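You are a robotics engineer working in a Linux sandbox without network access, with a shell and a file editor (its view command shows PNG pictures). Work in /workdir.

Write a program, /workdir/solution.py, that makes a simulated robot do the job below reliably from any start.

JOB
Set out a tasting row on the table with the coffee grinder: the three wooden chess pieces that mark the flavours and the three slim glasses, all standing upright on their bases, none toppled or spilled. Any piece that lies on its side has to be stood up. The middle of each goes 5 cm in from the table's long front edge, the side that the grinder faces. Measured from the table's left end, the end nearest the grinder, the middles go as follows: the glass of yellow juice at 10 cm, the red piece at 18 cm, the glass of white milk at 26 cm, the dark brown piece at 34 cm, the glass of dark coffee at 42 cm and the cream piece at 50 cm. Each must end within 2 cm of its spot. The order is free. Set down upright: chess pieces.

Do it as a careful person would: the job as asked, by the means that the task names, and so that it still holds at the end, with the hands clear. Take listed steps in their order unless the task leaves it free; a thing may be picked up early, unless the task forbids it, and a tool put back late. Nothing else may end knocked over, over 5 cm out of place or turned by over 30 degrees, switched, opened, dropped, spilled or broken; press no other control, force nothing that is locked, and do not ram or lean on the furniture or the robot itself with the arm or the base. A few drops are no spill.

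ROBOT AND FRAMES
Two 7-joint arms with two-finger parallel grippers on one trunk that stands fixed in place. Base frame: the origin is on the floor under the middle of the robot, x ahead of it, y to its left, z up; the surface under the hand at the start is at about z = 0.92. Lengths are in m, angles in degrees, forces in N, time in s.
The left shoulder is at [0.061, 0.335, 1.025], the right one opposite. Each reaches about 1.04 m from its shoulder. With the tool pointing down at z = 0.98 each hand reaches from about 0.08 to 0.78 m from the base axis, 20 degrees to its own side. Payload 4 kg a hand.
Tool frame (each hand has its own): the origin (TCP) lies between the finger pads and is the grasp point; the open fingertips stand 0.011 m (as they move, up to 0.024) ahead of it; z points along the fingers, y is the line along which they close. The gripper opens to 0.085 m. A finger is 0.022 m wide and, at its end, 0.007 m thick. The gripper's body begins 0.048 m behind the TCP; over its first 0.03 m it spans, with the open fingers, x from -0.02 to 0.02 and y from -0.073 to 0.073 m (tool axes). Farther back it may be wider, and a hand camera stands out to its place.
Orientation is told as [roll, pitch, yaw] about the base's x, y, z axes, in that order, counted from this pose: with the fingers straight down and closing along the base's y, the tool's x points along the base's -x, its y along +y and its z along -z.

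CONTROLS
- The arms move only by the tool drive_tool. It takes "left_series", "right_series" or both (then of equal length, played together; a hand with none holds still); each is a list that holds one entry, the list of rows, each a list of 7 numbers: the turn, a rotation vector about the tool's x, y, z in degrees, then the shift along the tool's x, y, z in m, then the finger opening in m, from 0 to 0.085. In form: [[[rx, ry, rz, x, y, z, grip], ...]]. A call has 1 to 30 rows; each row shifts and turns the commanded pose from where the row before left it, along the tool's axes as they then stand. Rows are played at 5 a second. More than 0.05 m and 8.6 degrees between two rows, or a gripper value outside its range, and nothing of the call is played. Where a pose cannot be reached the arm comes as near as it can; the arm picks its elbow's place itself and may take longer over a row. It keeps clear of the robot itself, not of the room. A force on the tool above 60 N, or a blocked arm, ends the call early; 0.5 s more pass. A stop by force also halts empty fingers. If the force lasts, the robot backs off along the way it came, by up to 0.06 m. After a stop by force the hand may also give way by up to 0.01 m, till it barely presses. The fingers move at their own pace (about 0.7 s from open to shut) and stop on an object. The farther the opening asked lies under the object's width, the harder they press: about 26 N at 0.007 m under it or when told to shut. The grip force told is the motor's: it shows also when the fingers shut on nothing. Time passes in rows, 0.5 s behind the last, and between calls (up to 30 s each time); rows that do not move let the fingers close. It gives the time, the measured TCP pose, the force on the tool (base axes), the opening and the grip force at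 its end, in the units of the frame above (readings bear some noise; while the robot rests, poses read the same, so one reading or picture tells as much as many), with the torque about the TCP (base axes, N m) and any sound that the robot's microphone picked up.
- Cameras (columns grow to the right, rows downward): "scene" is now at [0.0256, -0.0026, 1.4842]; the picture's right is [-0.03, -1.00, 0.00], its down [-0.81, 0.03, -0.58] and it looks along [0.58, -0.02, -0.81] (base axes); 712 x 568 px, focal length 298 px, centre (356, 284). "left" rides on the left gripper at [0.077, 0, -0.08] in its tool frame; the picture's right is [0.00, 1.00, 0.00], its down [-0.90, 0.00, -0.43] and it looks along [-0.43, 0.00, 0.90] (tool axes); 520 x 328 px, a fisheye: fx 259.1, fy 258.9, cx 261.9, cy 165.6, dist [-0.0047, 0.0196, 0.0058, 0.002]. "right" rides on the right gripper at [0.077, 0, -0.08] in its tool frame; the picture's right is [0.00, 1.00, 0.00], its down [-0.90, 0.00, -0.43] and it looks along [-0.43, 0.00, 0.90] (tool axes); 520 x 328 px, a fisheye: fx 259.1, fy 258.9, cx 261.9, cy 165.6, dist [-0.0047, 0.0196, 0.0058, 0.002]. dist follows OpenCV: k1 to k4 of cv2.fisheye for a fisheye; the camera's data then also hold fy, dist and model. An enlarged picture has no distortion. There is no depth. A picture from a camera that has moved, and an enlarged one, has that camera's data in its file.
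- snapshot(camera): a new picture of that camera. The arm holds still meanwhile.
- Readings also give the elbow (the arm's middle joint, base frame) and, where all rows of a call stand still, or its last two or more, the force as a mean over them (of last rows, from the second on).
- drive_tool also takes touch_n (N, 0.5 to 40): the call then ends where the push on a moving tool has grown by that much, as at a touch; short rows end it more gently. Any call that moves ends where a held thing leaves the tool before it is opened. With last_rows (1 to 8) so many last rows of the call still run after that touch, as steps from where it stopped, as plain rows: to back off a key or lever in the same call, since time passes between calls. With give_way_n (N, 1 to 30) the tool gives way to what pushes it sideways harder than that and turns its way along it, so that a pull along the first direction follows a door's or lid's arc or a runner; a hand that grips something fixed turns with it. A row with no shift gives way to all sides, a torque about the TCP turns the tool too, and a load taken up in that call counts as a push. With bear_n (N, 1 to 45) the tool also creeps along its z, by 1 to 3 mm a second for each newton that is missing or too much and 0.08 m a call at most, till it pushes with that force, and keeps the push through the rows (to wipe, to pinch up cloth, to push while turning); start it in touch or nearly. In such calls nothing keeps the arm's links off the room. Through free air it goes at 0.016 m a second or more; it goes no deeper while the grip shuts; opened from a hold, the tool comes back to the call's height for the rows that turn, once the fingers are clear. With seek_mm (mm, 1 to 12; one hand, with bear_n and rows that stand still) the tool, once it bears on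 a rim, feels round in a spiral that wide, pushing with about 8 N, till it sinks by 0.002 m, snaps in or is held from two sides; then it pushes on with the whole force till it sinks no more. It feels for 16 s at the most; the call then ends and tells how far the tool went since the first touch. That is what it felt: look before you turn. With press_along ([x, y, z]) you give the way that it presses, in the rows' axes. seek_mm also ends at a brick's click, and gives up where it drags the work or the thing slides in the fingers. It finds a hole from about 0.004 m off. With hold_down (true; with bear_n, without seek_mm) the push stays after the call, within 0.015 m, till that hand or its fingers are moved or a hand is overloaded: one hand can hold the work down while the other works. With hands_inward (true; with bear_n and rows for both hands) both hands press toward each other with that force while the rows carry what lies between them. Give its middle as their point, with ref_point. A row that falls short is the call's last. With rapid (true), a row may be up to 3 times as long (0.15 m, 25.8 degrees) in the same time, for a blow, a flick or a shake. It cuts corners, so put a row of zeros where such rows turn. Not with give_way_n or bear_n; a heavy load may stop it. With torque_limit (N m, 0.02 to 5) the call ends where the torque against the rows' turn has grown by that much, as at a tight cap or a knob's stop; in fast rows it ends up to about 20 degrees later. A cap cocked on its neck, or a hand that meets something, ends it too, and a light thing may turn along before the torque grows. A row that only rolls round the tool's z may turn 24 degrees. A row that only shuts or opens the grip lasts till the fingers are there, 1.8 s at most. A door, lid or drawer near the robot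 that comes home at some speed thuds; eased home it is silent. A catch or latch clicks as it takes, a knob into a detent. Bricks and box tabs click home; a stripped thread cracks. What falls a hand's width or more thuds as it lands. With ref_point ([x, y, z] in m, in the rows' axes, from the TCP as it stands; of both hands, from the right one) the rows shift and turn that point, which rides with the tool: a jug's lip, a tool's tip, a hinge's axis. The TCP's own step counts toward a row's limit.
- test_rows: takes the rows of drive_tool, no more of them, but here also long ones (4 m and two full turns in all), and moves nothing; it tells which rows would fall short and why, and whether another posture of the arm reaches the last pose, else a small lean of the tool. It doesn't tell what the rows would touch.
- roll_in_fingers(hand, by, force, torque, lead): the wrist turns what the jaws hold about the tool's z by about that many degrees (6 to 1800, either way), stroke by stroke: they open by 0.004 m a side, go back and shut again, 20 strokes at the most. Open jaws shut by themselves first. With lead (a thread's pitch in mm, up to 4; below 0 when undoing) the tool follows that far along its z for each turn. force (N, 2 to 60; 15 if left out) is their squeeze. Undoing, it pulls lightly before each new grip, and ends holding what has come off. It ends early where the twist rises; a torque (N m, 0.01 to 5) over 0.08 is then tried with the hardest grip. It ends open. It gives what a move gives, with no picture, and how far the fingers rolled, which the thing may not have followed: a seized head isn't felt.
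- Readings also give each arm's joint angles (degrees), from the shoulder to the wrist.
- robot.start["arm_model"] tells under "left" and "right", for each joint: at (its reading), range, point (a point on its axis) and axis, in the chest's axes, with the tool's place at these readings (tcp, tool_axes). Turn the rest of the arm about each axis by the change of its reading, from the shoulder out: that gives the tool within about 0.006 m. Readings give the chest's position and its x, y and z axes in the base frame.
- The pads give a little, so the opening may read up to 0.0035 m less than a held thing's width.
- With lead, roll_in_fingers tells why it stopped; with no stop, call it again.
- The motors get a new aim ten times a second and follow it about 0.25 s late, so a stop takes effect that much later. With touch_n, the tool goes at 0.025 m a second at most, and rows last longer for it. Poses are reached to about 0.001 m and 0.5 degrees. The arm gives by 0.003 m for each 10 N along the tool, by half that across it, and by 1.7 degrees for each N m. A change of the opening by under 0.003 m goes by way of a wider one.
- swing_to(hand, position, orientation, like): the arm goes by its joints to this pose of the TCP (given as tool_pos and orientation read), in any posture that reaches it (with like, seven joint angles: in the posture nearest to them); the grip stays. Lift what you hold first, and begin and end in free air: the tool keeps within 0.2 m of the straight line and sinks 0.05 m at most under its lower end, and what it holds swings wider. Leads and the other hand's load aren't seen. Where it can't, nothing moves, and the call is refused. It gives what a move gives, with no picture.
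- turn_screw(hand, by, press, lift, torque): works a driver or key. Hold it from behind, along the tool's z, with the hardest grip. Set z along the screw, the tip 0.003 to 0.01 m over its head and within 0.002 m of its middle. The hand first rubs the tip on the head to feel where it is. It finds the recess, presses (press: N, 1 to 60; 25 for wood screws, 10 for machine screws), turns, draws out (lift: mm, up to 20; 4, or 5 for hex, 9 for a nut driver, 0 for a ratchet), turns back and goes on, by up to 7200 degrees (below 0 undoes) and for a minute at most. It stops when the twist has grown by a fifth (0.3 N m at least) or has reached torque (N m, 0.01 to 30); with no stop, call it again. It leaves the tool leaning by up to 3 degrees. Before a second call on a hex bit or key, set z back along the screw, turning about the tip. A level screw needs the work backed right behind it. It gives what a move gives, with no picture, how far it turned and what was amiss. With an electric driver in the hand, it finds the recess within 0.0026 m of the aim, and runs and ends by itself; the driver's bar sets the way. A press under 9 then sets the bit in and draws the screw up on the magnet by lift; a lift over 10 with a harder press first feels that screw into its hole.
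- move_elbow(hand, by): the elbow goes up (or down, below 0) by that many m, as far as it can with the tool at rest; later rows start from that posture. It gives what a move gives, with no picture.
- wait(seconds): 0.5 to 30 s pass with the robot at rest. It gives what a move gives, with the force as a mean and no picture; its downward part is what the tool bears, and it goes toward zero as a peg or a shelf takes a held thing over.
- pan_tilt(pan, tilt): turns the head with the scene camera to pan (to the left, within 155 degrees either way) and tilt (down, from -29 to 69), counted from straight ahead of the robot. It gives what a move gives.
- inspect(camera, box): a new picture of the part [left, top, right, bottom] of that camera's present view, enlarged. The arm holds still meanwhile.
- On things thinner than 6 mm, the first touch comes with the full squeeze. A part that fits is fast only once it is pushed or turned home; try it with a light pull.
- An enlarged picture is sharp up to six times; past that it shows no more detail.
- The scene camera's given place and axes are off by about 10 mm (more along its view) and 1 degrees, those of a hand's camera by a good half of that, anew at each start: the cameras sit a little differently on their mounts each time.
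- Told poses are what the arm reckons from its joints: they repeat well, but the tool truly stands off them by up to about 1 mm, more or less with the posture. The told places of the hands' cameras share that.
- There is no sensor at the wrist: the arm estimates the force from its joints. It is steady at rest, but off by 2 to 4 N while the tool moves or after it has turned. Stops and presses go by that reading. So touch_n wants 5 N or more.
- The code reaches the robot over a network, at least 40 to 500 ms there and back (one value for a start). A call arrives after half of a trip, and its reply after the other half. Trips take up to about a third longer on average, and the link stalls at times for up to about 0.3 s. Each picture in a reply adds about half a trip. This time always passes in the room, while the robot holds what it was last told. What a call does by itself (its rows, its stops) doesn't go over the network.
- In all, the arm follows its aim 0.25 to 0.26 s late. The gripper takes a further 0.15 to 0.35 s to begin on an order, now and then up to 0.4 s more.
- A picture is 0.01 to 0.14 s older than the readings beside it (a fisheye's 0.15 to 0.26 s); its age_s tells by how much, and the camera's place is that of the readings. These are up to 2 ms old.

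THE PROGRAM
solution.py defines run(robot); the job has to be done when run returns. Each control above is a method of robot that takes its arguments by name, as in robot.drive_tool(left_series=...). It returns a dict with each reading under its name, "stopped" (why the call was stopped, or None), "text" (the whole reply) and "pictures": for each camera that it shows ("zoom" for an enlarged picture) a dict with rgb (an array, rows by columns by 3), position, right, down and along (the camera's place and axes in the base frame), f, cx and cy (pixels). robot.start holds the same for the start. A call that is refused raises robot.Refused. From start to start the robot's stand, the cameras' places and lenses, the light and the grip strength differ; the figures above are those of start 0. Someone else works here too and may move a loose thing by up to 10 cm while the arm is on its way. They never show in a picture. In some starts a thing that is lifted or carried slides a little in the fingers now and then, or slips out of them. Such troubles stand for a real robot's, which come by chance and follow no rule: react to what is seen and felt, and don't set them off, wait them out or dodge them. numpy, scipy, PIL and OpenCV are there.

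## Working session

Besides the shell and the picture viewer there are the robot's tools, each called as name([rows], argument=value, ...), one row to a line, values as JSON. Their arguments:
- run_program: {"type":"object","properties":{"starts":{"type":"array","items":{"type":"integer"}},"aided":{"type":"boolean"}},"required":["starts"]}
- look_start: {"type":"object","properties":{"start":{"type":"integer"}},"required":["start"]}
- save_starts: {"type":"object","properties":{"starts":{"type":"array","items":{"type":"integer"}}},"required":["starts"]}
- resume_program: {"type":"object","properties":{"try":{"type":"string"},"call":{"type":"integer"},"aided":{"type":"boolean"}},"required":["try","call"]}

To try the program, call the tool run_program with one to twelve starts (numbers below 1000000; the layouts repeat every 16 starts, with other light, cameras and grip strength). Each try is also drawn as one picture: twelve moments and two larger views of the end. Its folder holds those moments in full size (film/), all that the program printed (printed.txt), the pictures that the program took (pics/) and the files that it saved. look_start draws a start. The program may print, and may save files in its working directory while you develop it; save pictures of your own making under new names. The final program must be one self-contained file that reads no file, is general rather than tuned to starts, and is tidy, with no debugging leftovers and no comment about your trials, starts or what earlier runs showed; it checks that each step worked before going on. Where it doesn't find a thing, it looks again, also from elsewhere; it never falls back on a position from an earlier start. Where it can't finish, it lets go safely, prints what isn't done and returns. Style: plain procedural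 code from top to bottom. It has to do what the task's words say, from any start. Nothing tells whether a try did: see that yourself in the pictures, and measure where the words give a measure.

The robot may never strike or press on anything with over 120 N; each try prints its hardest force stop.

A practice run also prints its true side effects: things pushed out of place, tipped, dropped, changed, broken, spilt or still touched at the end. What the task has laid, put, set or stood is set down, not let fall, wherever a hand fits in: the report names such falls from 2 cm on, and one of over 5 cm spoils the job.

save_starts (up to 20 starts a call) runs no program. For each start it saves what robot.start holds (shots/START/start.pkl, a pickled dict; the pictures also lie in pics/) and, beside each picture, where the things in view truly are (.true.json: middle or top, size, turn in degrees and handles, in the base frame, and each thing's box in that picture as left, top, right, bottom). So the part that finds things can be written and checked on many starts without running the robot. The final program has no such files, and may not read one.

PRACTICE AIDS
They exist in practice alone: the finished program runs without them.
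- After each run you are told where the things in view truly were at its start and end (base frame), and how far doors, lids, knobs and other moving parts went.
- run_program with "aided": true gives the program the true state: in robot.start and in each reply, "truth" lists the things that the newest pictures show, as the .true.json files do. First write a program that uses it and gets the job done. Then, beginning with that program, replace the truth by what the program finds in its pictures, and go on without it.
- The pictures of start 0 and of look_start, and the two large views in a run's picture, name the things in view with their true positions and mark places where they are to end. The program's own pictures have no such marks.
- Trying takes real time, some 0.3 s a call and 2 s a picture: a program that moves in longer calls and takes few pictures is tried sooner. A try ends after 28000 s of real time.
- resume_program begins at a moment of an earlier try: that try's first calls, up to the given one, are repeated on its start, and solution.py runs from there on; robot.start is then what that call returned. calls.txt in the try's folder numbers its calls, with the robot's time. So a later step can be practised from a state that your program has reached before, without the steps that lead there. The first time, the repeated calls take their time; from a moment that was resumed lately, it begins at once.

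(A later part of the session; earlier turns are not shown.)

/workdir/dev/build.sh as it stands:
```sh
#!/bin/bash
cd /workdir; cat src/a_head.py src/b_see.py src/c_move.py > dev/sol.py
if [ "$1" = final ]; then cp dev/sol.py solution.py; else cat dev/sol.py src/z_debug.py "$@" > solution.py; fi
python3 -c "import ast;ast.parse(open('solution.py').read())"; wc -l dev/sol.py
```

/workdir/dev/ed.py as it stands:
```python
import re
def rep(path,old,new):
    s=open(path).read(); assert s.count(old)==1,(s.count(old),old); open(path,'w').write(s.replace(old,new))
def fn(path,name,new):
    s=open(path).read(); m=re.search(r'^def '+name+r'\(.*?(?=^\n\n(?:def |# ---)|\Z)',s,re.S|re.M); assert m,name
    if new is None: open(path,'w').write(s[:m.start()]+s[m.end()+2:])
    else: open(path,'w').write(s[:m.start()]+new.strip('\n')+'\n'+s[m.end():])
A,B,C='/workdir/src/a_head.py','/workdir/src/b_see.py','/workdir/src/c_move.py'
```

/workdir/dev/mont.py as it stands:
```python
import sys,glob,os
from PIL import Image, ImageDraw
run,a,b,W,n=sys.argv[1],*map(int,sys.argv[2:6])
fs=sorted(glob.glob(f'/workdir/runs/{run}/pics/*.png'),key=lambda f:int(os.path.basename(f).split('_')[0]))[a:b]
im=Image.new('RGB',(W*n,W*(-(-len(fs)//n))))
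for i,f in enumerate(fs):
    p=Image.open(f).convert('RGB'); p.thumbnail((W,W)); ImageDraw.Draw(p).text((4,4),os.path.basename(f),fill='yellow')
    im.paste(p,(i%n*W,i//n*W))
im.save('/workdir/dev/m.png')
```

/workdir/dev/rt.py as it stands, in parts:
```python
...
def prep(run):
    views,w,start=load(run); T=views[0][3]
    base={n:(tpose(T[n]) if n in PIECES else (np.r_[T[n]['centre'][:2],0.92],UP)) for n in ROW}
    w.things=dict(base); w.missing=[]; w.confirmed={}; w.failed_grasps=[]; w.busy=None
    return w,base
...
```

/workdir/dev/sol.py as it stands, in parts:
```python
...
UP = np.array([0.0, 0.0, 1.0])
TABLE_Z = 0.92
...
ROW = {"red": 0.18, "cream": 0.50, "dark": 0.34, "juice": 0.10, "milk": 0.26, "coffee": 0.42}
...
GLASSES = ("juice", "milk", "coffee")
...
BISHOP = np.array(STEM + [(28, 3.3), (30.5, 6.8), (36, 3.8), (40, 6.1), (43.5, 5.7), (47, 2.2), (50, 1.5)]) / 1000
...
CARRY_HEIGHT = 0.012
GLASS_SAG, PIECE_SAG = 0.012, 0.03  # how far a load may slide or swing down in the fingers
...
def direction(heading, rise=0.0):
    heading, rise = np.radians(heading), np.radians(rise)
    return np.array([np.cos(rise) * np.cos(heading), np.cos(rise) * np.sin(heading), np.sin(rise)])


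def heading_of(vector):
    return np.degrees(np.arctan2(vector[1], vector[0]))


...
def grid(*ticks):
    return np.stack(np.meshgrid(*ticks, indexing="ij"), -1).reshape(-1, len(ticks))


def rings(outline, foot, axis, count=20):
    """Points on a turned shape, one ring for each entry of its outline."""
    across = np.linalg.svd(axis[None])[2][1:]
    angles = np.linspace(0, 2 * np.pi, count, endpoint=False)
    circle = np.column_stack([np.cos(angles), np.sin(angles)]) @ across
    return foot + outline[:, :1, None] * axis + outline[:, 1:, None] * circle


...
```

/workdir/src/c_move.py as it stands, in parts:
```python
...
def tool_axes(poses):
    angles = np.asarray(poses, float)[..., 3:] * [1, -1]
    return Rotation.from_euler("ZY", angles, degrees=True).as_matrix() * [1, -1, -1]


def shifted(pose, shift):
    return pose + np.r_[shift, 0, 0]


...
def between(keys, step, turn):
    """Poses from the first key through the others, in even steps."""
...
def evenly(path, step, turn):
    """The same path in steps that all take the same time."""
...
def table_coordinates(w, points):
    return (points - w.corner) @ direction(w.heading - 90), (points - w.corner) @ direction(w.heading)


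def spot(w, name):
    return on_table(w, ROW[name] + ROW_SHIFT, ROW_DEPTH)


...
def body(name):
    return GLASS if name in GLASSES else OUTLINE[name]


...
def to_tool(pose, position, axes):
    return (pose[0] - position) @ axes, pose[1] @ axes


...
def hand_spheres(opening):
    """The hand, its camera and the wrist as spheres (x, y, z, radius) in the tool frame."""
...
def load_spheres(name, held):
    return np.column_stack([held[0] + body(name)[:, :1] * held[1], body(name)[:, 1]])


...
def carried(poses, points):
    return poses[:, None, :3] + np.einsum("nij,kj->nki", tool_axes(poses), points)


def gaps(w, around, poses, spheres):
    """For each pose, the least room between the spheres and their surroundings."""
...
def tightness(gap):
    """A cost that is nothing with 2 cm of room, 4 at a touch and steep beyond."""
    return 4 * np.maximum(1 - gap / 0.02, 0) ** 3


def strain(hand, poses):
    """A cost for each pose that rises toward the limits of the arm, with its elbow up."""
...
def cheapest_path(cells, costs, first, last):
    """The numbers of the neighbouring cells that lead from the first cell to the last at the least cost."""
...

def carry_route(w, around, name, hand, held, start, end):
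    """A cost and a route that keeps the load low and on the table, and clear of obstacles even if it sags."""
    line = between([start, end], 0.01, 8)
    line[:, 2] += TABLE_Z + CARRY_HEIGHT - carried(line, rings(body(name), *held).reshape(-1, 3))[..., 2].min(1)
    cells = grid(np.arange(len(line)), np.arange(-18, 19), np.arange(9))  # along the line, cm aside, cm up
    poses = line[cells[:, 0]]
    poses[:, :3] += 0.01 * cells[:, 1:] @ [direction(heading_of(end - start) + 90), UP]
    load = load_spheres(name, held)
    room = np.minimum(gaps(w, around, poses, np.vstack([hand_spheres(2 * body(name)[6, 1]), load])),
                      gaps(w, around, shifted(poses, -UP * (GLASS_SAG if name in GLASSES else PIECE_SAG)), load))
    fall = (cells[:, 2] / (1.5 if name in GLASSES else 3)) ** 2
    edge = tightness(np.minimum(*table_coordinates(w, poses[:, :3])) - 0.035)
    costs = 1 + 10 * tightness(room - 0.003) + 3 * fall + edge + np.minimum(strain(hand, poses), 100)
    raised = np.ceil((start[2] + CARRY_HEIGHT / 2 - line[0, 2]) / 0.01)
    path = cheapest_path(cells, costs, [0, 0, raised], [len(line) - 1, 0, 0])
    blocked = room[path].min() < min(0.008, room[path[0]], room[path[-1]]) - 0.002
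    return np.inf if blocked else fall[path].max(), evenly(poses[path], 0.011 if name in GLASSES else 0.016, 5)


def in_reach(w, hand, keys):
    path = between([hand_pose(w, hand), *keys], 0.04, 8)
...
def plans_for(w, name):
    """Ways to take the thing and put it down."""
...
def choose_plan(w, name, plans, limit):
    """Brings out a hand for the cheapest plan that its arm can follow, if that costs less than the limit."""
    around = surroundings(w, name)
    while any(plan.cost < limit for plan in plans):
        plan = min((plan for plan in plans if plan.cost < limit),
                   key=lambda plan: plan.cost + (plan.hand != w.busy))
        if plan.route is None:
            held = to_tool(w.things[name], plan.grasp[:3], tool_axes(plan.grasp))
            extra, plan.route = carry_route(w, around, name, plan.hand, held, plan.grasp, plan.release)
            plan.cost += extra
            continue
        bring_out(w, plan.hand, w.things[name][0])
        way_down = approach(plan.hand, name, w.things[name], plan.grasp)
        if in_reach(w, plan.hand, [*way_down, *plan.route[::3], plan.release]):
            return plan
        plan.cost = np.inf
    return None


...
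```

View /workdir/dev/o.png

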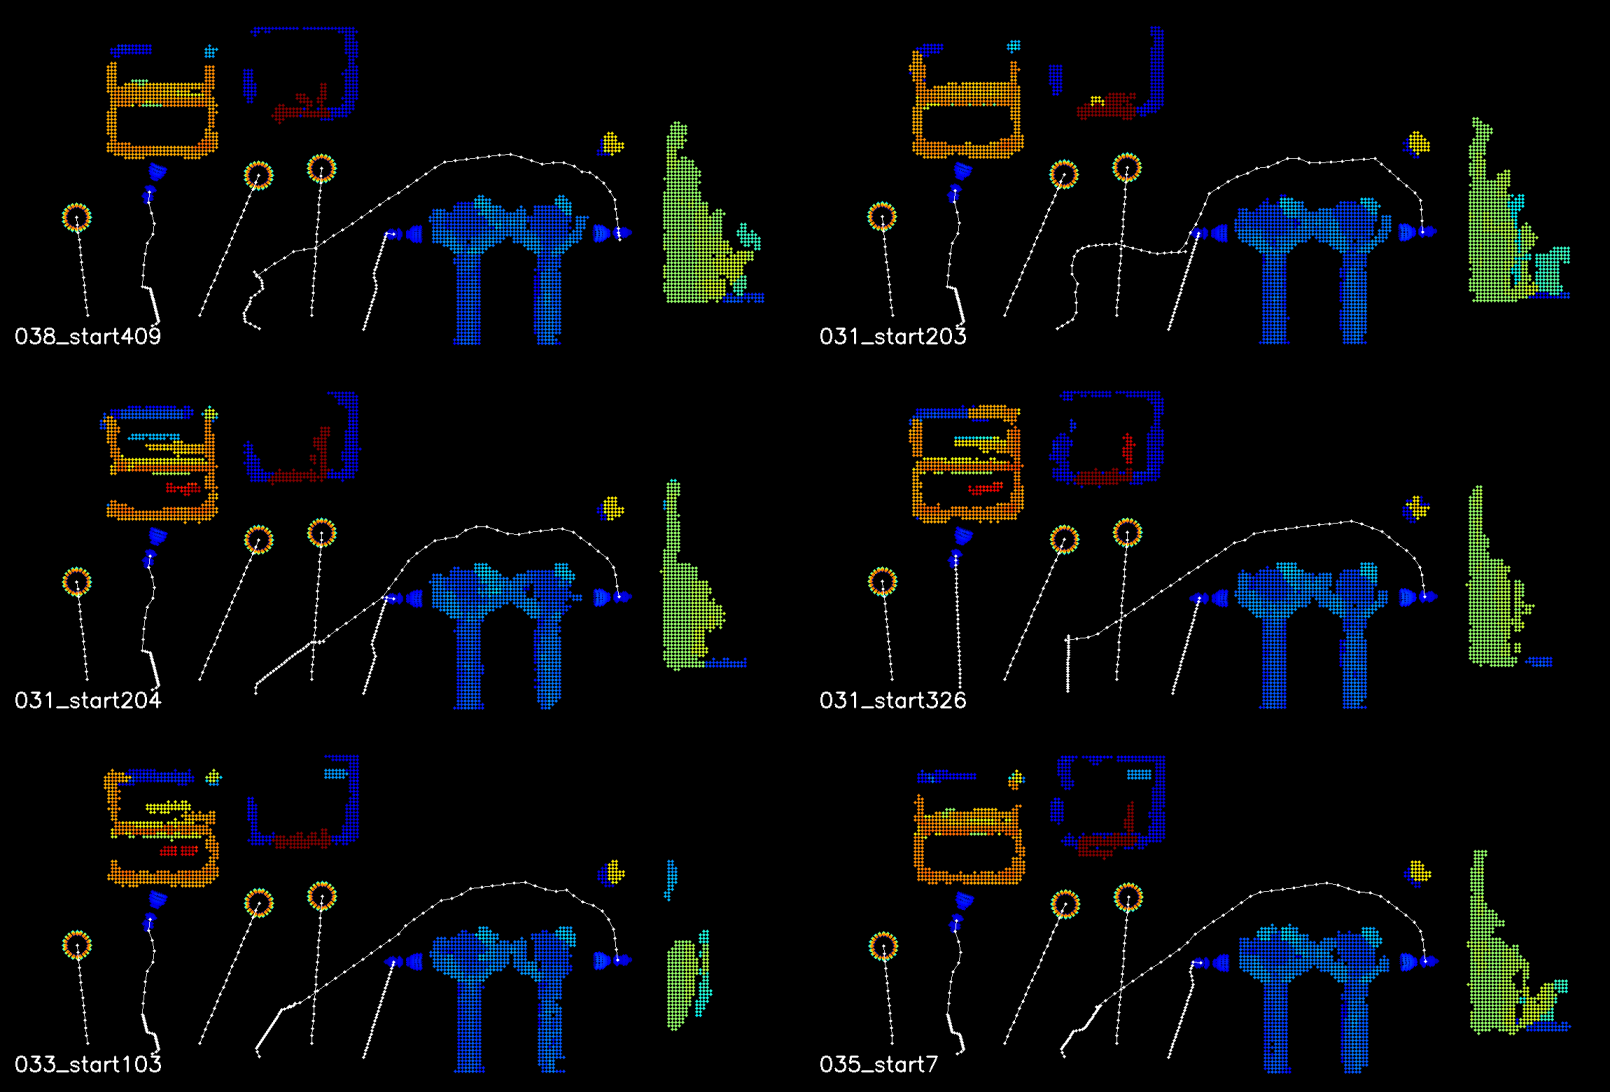

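```bash
cd /workdir/dev && python - <<'EOF'
from ed import *
fn(C,'carry_route','''
def carry_route(w, around, name, hand, held, start, end):
    """A cost and a route that keeps the load low and on the table, and clear of obstacles even if it sags."""
    line = between([start, end], 0.01, 8)
    line[:, 2] += TABLE_Z + CARRY_HEIGHT - carried(line, rings(body(name), *held).reshape(-1, 3))[..., 2].min(1)
    cells = grid(np.arange(-3, len(line) + 3), np.arange(-18, 19), np.arange(9))  # along the line, cm aside, cm up
    on_line = np.clip(cells, 0, [len(line) - 1, 0, 0])
    poses, course = line[on_line[:, 0]], heading_of(end - start)
    poses[:, :3] += 0.01 * (cells - on_line) @ [direction(course), direction(course + 90), UP]
    load = load_spheres(name, held)
    room = np.minimum(gaps(w, around, poses, np.vstack([hand_spheres(2 * body(name)[6, 1]), load])),
                      gaps(w, around, shifted(poses, -UP * (GLASS_SAG if name in GLASSES else PIECE_SAG)), load))
    fall = (cells[:, 2] / (1.5 if name in GLASSES else 3)) ** 2
    edge = tightness(np.minimum(*table_coordinates(w, poses[:, :3])) - 0.035)
    costs = (1 + fall) ** 2 + 10 * tightness(room - 0.003) + edge + np.minimum(strain(hand, poses), 100)
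    raised = np.ceil((start[2] + CARRY_HEIGHT / 2 - line[0, 2]) / 0.01)
    path = cheapest_path(cells, costs, [0, 0, raised], [len(line) - 1, 0, 0])
    blocked = room[path].min() < min(0.008, room[path[0]], room[path[-1]]) - 0.002
    return np.inf if blocked else fall[path].max(), evenly(poses[path], 0.011 if name in GLASSES else 0.016, 5)
''')
rep(C,"key=lambda plan: plan.cost + (plan.hand != w.busy))","key=lambda plan: plan.cost + (plan.hand != w.busy) + 0.6 * (plan.route is None))")
EOF
./build.sh final; python rt.py 038_start409 031_start203 031_start204 031_start326 033_start103 035_start7
```

```text
1338 dev/sol.py
038_start409 [0.3906 0.4295] red:l3.7 h12 g24/219 | red:l0.4 h12 g48/334 | cream:r0.4 h12 g50/22 | dark:r5.5 h22 g9/9 | dark:l0.5 h12 g49/349 | juice:l0.0 h12 g118/273 | milk:l0.6 h12 g113/211 | coffee:l0.5 h12 g118/202 25s
031_start203 [0.3893 0.4301] red:l3.7 h12 g24/218 | red:l0.4 h12 g48/334 | cream:r0.4 h12 g50/15 | dark:r5.5 h22 g12/9 | dark:l0.5 h12 g49/349 | juice:l0.0 h12 g118/271 | milk:l0.6 h12 g118/210 | coffee:r0.6 h12 g118/201 25s
031_start204 [0.4411 0.4299] red:l3.7 h12 g24/219 | red:l0.4 h12 g48/334 | cream:r0.6 h12 g50/22 | dark:r5.9 h32 g12/12 | dark:r0.8 h12 g53/349 | juice:l0.0 h12 g118/273 | milk:l0.7 h12 g113/211 | coffee:l0.5 h12 g118/202 21s
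031_start326 [0.3908 0.4809] red:l0.6 h12 g44/24 | cream:r0.5 h12 g54/15 | dark:r5.6 h22 g15/12 | dark:l0.5 h12 g48/340 | juice:l0.1 h12 g118/273 | milk:l0.6 h12 g118/211 | coffee:l0.4 h12 g118/202 11s
033_start103 [0.39 0.43] red:l3.7 h12 g24/218 | red:l0.4 h12 g48/336 | cream:r0.4 h12 g50/15 | dark:r5.8 h22 g14/15 | dark:l0.7 h12 g49/348 | juice:l0.0 h12 g118/272 | milk:l0.6 h12 g118/211 | coffee:r0.6 h12 g118/202 31s
035_start7 [0.3918 0.4323] red:l3.7 h12 g23/220 | red:l0.4 h12 g48/336 | cream:r0.4 h12 g50/22 | dark:r5.7 h22 g13/11 | dark:l0.6 h12 g49/353 | juice:l0.0 h12 g118/274 | milk:l0.6 h12 g118/212 | coffee:l0.6 h12 g118/204 21s
```

View /workdir/dev/o.png

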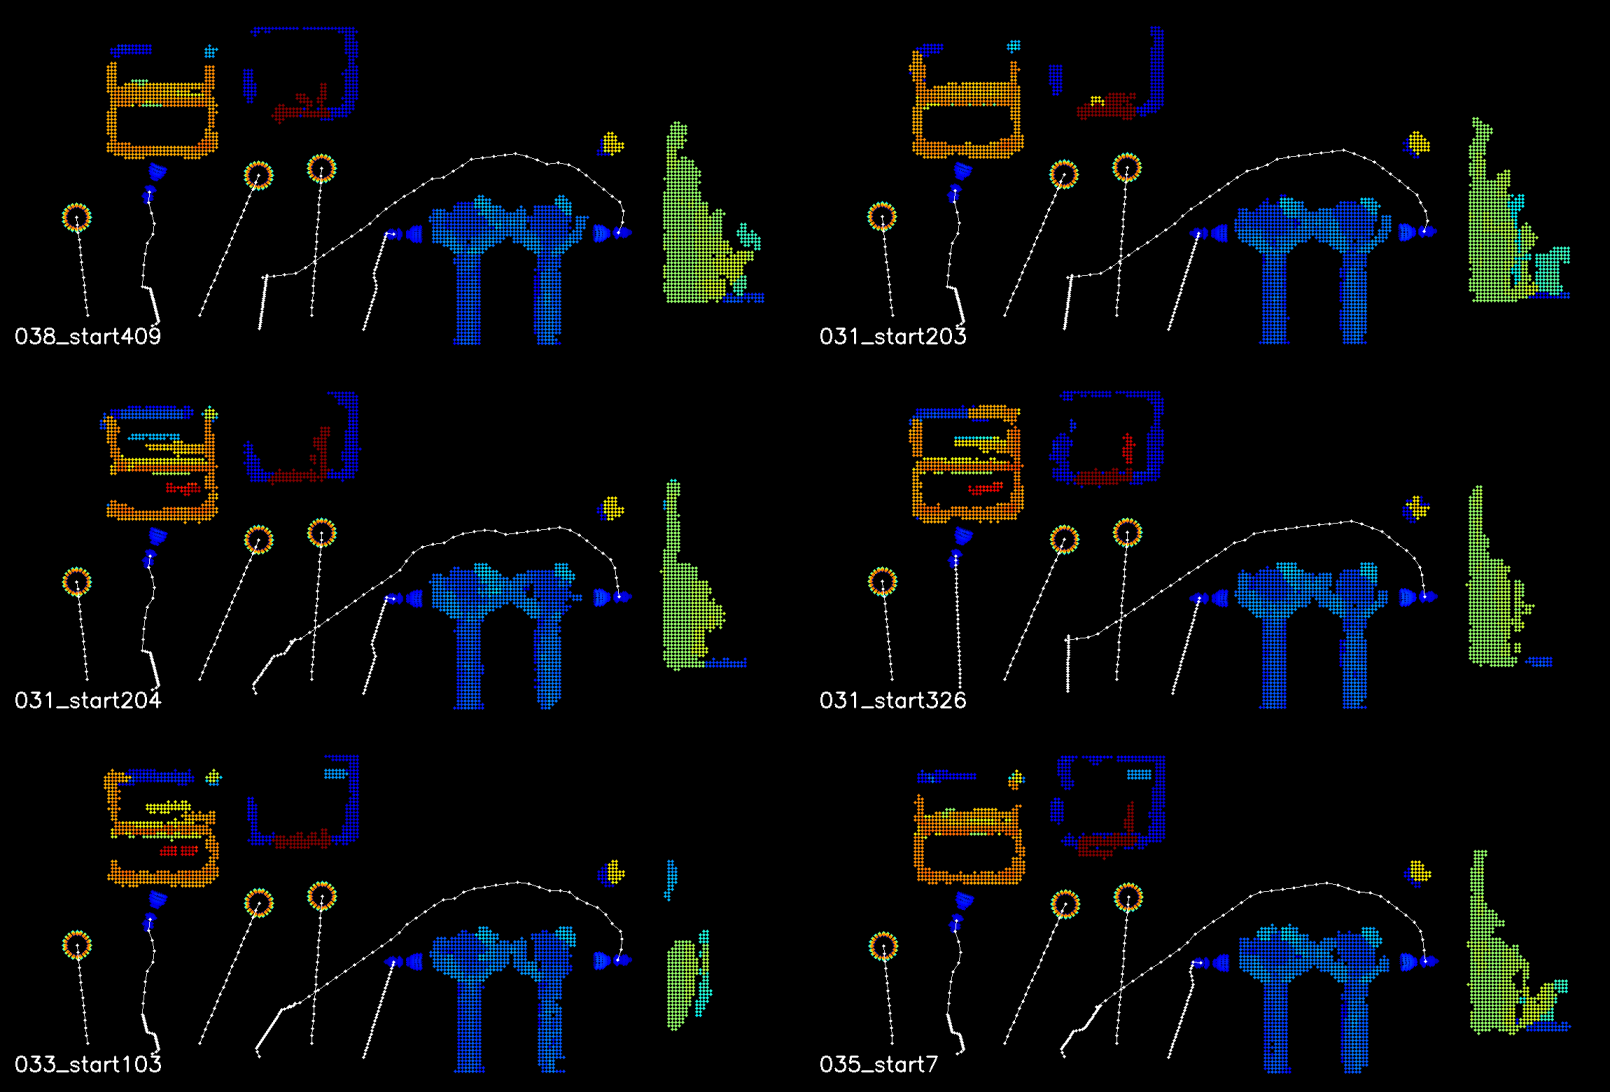

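```bash
cd /workdir/dev && cat > rt2.py <<'EOF'
from rt import *
import glob,os
if not os.path.exists('maps.pkl'):
    M={}
    for f in sorted(glob.glob('/workdir/runs/*/dump.pkl')):
        r=f.split('/')[-2]
        if r<'015': continue
        try:
            w,base=prep(r); M[r]=(w.obstacles,w.corner,w.heading,base)
        except Exception as e: pass
    pickle.dump(M,open('maps.pkl','wb'))
M=pickle.load(open('maps.pkl','rb'))
def world(r):
    o,c,h,base=M[r]
    return SimpleNamespace(obstacles=o,corner=c,heading=h,things=dict(base),missing=[],confirmed={},failed_grasps=[],busy=None,goes=dict.fromkeys(ROW,0),put_down=dict.fromkeys(ROW,0)),base
TAMP=np.array([(0,29),(8,29),(18,9),(30,9),(40,11),(50,14),(60,16),(70,17),(78,15),(84,8)])/1000
link=np.array([(x,s*(0.028+t*0.027),-0.02-t*0.043,0.008) for t in np.linspace(0,1,8) for s in(1,-1) for x in(-0.008,0.008)])
if __name__=='__main__':
  for r in list(M)[int(sys.argv[1])::2]:
    w,base=world(r); t=time.time()
    for n in('red','cream'): w.things[n]=(spot(w,n),UP)
    p=choose_plan(w,'dark',plans_for(w,'dark'),9)
    if not p: print(r,'none'); continue
    held=to_tool(w.things['dark'],p.grasp[:3],tool_axes(p.grasp))
    o=base['juice'][0]-[0.58,0.35,0]
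    T=cKDTree(rings(TAMP,o+[0.69,-0.42,0],UP,40).reshape(-1,3))
    P=cKDTree(np.vstack([rings(grid(np.arange(0.006,0.037,0.005),[0.036]),o+[0.569,y,0],UP,60).reshape(-1,3) for y in(-0.325,-0.21)]))
    R=between(list(p.route),0.003,2); S=np.vstack([hand_spheres(0.013),link,load_spheres('dark',held)])
    h=carried(p.route,rings(BISHOP,*held).reshape(-1,3))[...,2].min(1).max()-0.92
    print(r,np.round(w.corner[:2],2),f'cost {p.cost:.1f} pitch {p.grasp[4]:.0f} h {h*1000:.0f} tamper {gaps(w,T,R,S).min()*1000:.0f} porta {gaps(w,P,R,S).min()*1000:.0f} n {len(p.route)} strain {strain(p.hand,R).max():.2f} {time.time()-t:.0f}s',flush=True)
EOF
python -c "import rt2"; (python rt2.py 0 > b1.txt & python rt2.py 1 > b2.txt; wait); cat b1.txt b2.txt
```

```text
015_start44 [0.44 0.43] cost 6.4 pitch 11 h 42 tamper 9 porta 9 n 40 strain 0.37 15s
015_start51 [0.39 0.48] cost 5.5 pitch 11 h 22 tamper 15 porta 15 n 41 strain 0.00 2s
015_start55 [0.39 0.43] cost 5.5 pitch 11 h 22 tamper 8 porta 8 n 39 strain 0.01 2s
016_start60 [0.44 0.43] cost 6.2 pitch 20 h 32 tamper 17 porta 15 n 38 strain 0.28 11s
016_start64 [0.39 0.48] cost 5.9 pitch 11 h 32 tamper 15 porta 15 n 41 strain 0.00 2s
016_start67 [0.39 0.48] cost 5.9 pitch 11 h 32 tamper 6 porta 6 n 40 strain 0.07 5s
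017_start5 [0.44 0.43] cost 6.2 pitch 20 h 32 tamper 17 porta 14 n 38 strain 0.27 9s
017_start64 [0.39 0.48] cost 5.9 pitch 11 h 32 tamper 14 porta 14 n 41 strain 0.01 2s
017_start7 [0.39 0.43] cost 6.2 pitch 20 h 32 tamper 17 porta 17 n 38 strain 0.01 12s
025_start101 [0.44 0.43] cost 5.9 pitch 20 h 22 tamper 14 porta 17 n 38 strain 0.42 11s
027_start200 [0.44 0.43] cost 5.5 pitch 11 h 22 tamper 15 porta 15 n 38 strain 0.37 2s
027_start204 [0.44 0.43] cost 6.2 pitch 20 h 32 tamper 17 porta 16 n 38 strain 0.29 13s
031_start203 [0.39 0.43] cost 5.5 pitch 11 h 22 tamper 9 porta 9 n 41 strain 0.02 2s
031_start326 [0.39 0.48] cost 5.6 pitch 11 h 22 tamper 13 porta 13 n 41 strain 0.01 2s
033_start200 [0.44 0.43] cost 5.5 pitch 11 h 22 tamper 9 porta 9 n 39 strain 0.24 2s
035_start7 [0.39 0.43] cost 5.7 pitch 11 h 22 tamper 12 porta 12 n 38 strain 0.01 2s
015_start49 [0.39 0.43] cost 5.5 pitch 11 h 22 tamper 9 porta 9 n 42 strain 0.02 3s
015_start52 [0.39 0.43] cost 5.8 pitch 20 h 22 tamper 14 porta 19 n 39 strain 0.00 7s
015_start57 [0.39 0.43] cost 5.4 pitch 11 h 22 tamper 11 porta 11 n 41 strain 0.02 2s
016_start61 [0.44 0.43] cost 5.5 pitch 11 h 22 tamper 15 porta 15 n 38 strain 0.37 2s
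016_start65 [0.39 0.43] cost 6.3 pitch 11 h 42 tamper 10 porta 10 n 42 strain 0.01 14s
017_start40 [0.44 0.43] cost 5.6 pitch 11 h 22 tamper 9 porta 9 n 37 strain 0.46 2s
017_start61 [0.44 0.43] cost 5.9 pitch 20 h 22 tamper 13 porta 17 n 40 strain 0.36 9s
017_start67 [0.39 0.48] cost 6.7 pitch 20 h 42 tamper 15 porta 15 n 44 strain 0.00 20s
019_start101 [0.44 0.43] cost 6.0 pitch 11 h 32 tamper 13 porta 13 n 39 strain 0.44 2s
025_start102 [0.39 0.48] cost 5.5 pitch 11 h 22 tamper 8 porta 8 n 41 strain 0.01 2s
027_start203 [0.39 0.43] cost 5.4 pitch 11 h 12 tamper 9 porta 9 n 41 strain 0.02 2s
031_start200 [0.44 0.43] cost 5.5 pitch 11 h 22 tamper 14 porta 15 n 39 strain 0.38 2s
031_start204 [0.44 0.43] cost 5.9 pitch 11 h 32 tamper 14 porta 14 n 39 strain 0.24 2s
033_start103 [0.39 0.43] cost 5.8 pitch 20 h 22 tamper 14 porta 17 n 39 strain 0.00 9s
035_start200 [0.44 0.43] cost 5.6 pitch 11 h 22 tamper 14 porta 14 n 38 strain 0.38 2s
038_start409 [0.39 0.43] cost 5.5 pitch 11 h 22 tamper 9 porta 9 n 41 strain 0.02 2s
```

```bash
cd /workdir/dev && sed -i 's/gaps(w,T,R,S).min()/(T.query(carried(R,S[:,:3]))[0]-S[:,3]).min()/; s/gaps(w,P,R,S).min()/(P.query(carried(R,S[:,:3]))[0]-S[:,3]).min()/' rt2.py; (python rt2.py 0 > b1.txt & python rt2.py 1 > b2.txt; wait); cat b1.txt b2.txt | awk '{print $1,$7,$9,"tamper",$11,"porta",$13}' | paste - - ; python mont.py 038_start409 15 21 620 3
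```

```text
015_start44 11 42 tamper 16 porta 15	015_start51 11 22 tamper 15 porta 18
015_start55 11 22 tamper 15 porta 19	016_start60 20 32 tamper 17 porta 15
016_start64 11 32 tamper 16 porta 18	016_start67 11 32 tamper 14 porta 13
017_start5 20 32 tamper 17 porta 14	017_start64 11 32 tamper 16 porta 18
017_start7 20 32 tamper 17 porta 17	025_start101 20 22 tamper 14 porta 17
027_start200 11 22 tamper 15 porta 15	027_start204 20 32 tamper 17 porta 16
031_start203 11 22 tamper 15 porta 20	031_start326 11 22 tamper 15 porta 17
033_start200 11 22 tamper 15 porta 13	035_start7 11 22 tamper 15 porta 18
015_start49 11 22 tamper 15 porta 20	015_start52 20 22 tamper 14 porta 19
015_start57 11 22 tamper 15 porta 20	016_start61 11 22 tamper 15 porta 17
016_start65 11 42 tamper 17 porta 21	017_start40 11 22 tamper 16 porta 17
017_start61 20 22 tamper 13 porta 18	017_start67 20 42 tamper 16 porta 18
019_start101 11 32 tamper 16 porta 18	025_start102 11 22 tamper 15 porta 18
027_start203 11 12 tamper 13 porta 16	031_start200 11 22 tamper 14 porta 18
031_start204 11 32 tamper 16 porta 16	033_start103 20 22 tamper 14 porta 17
035_start200 11 22 tamper 15 porta 16	038_start409 11 22 tamper 14 porta 17
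```

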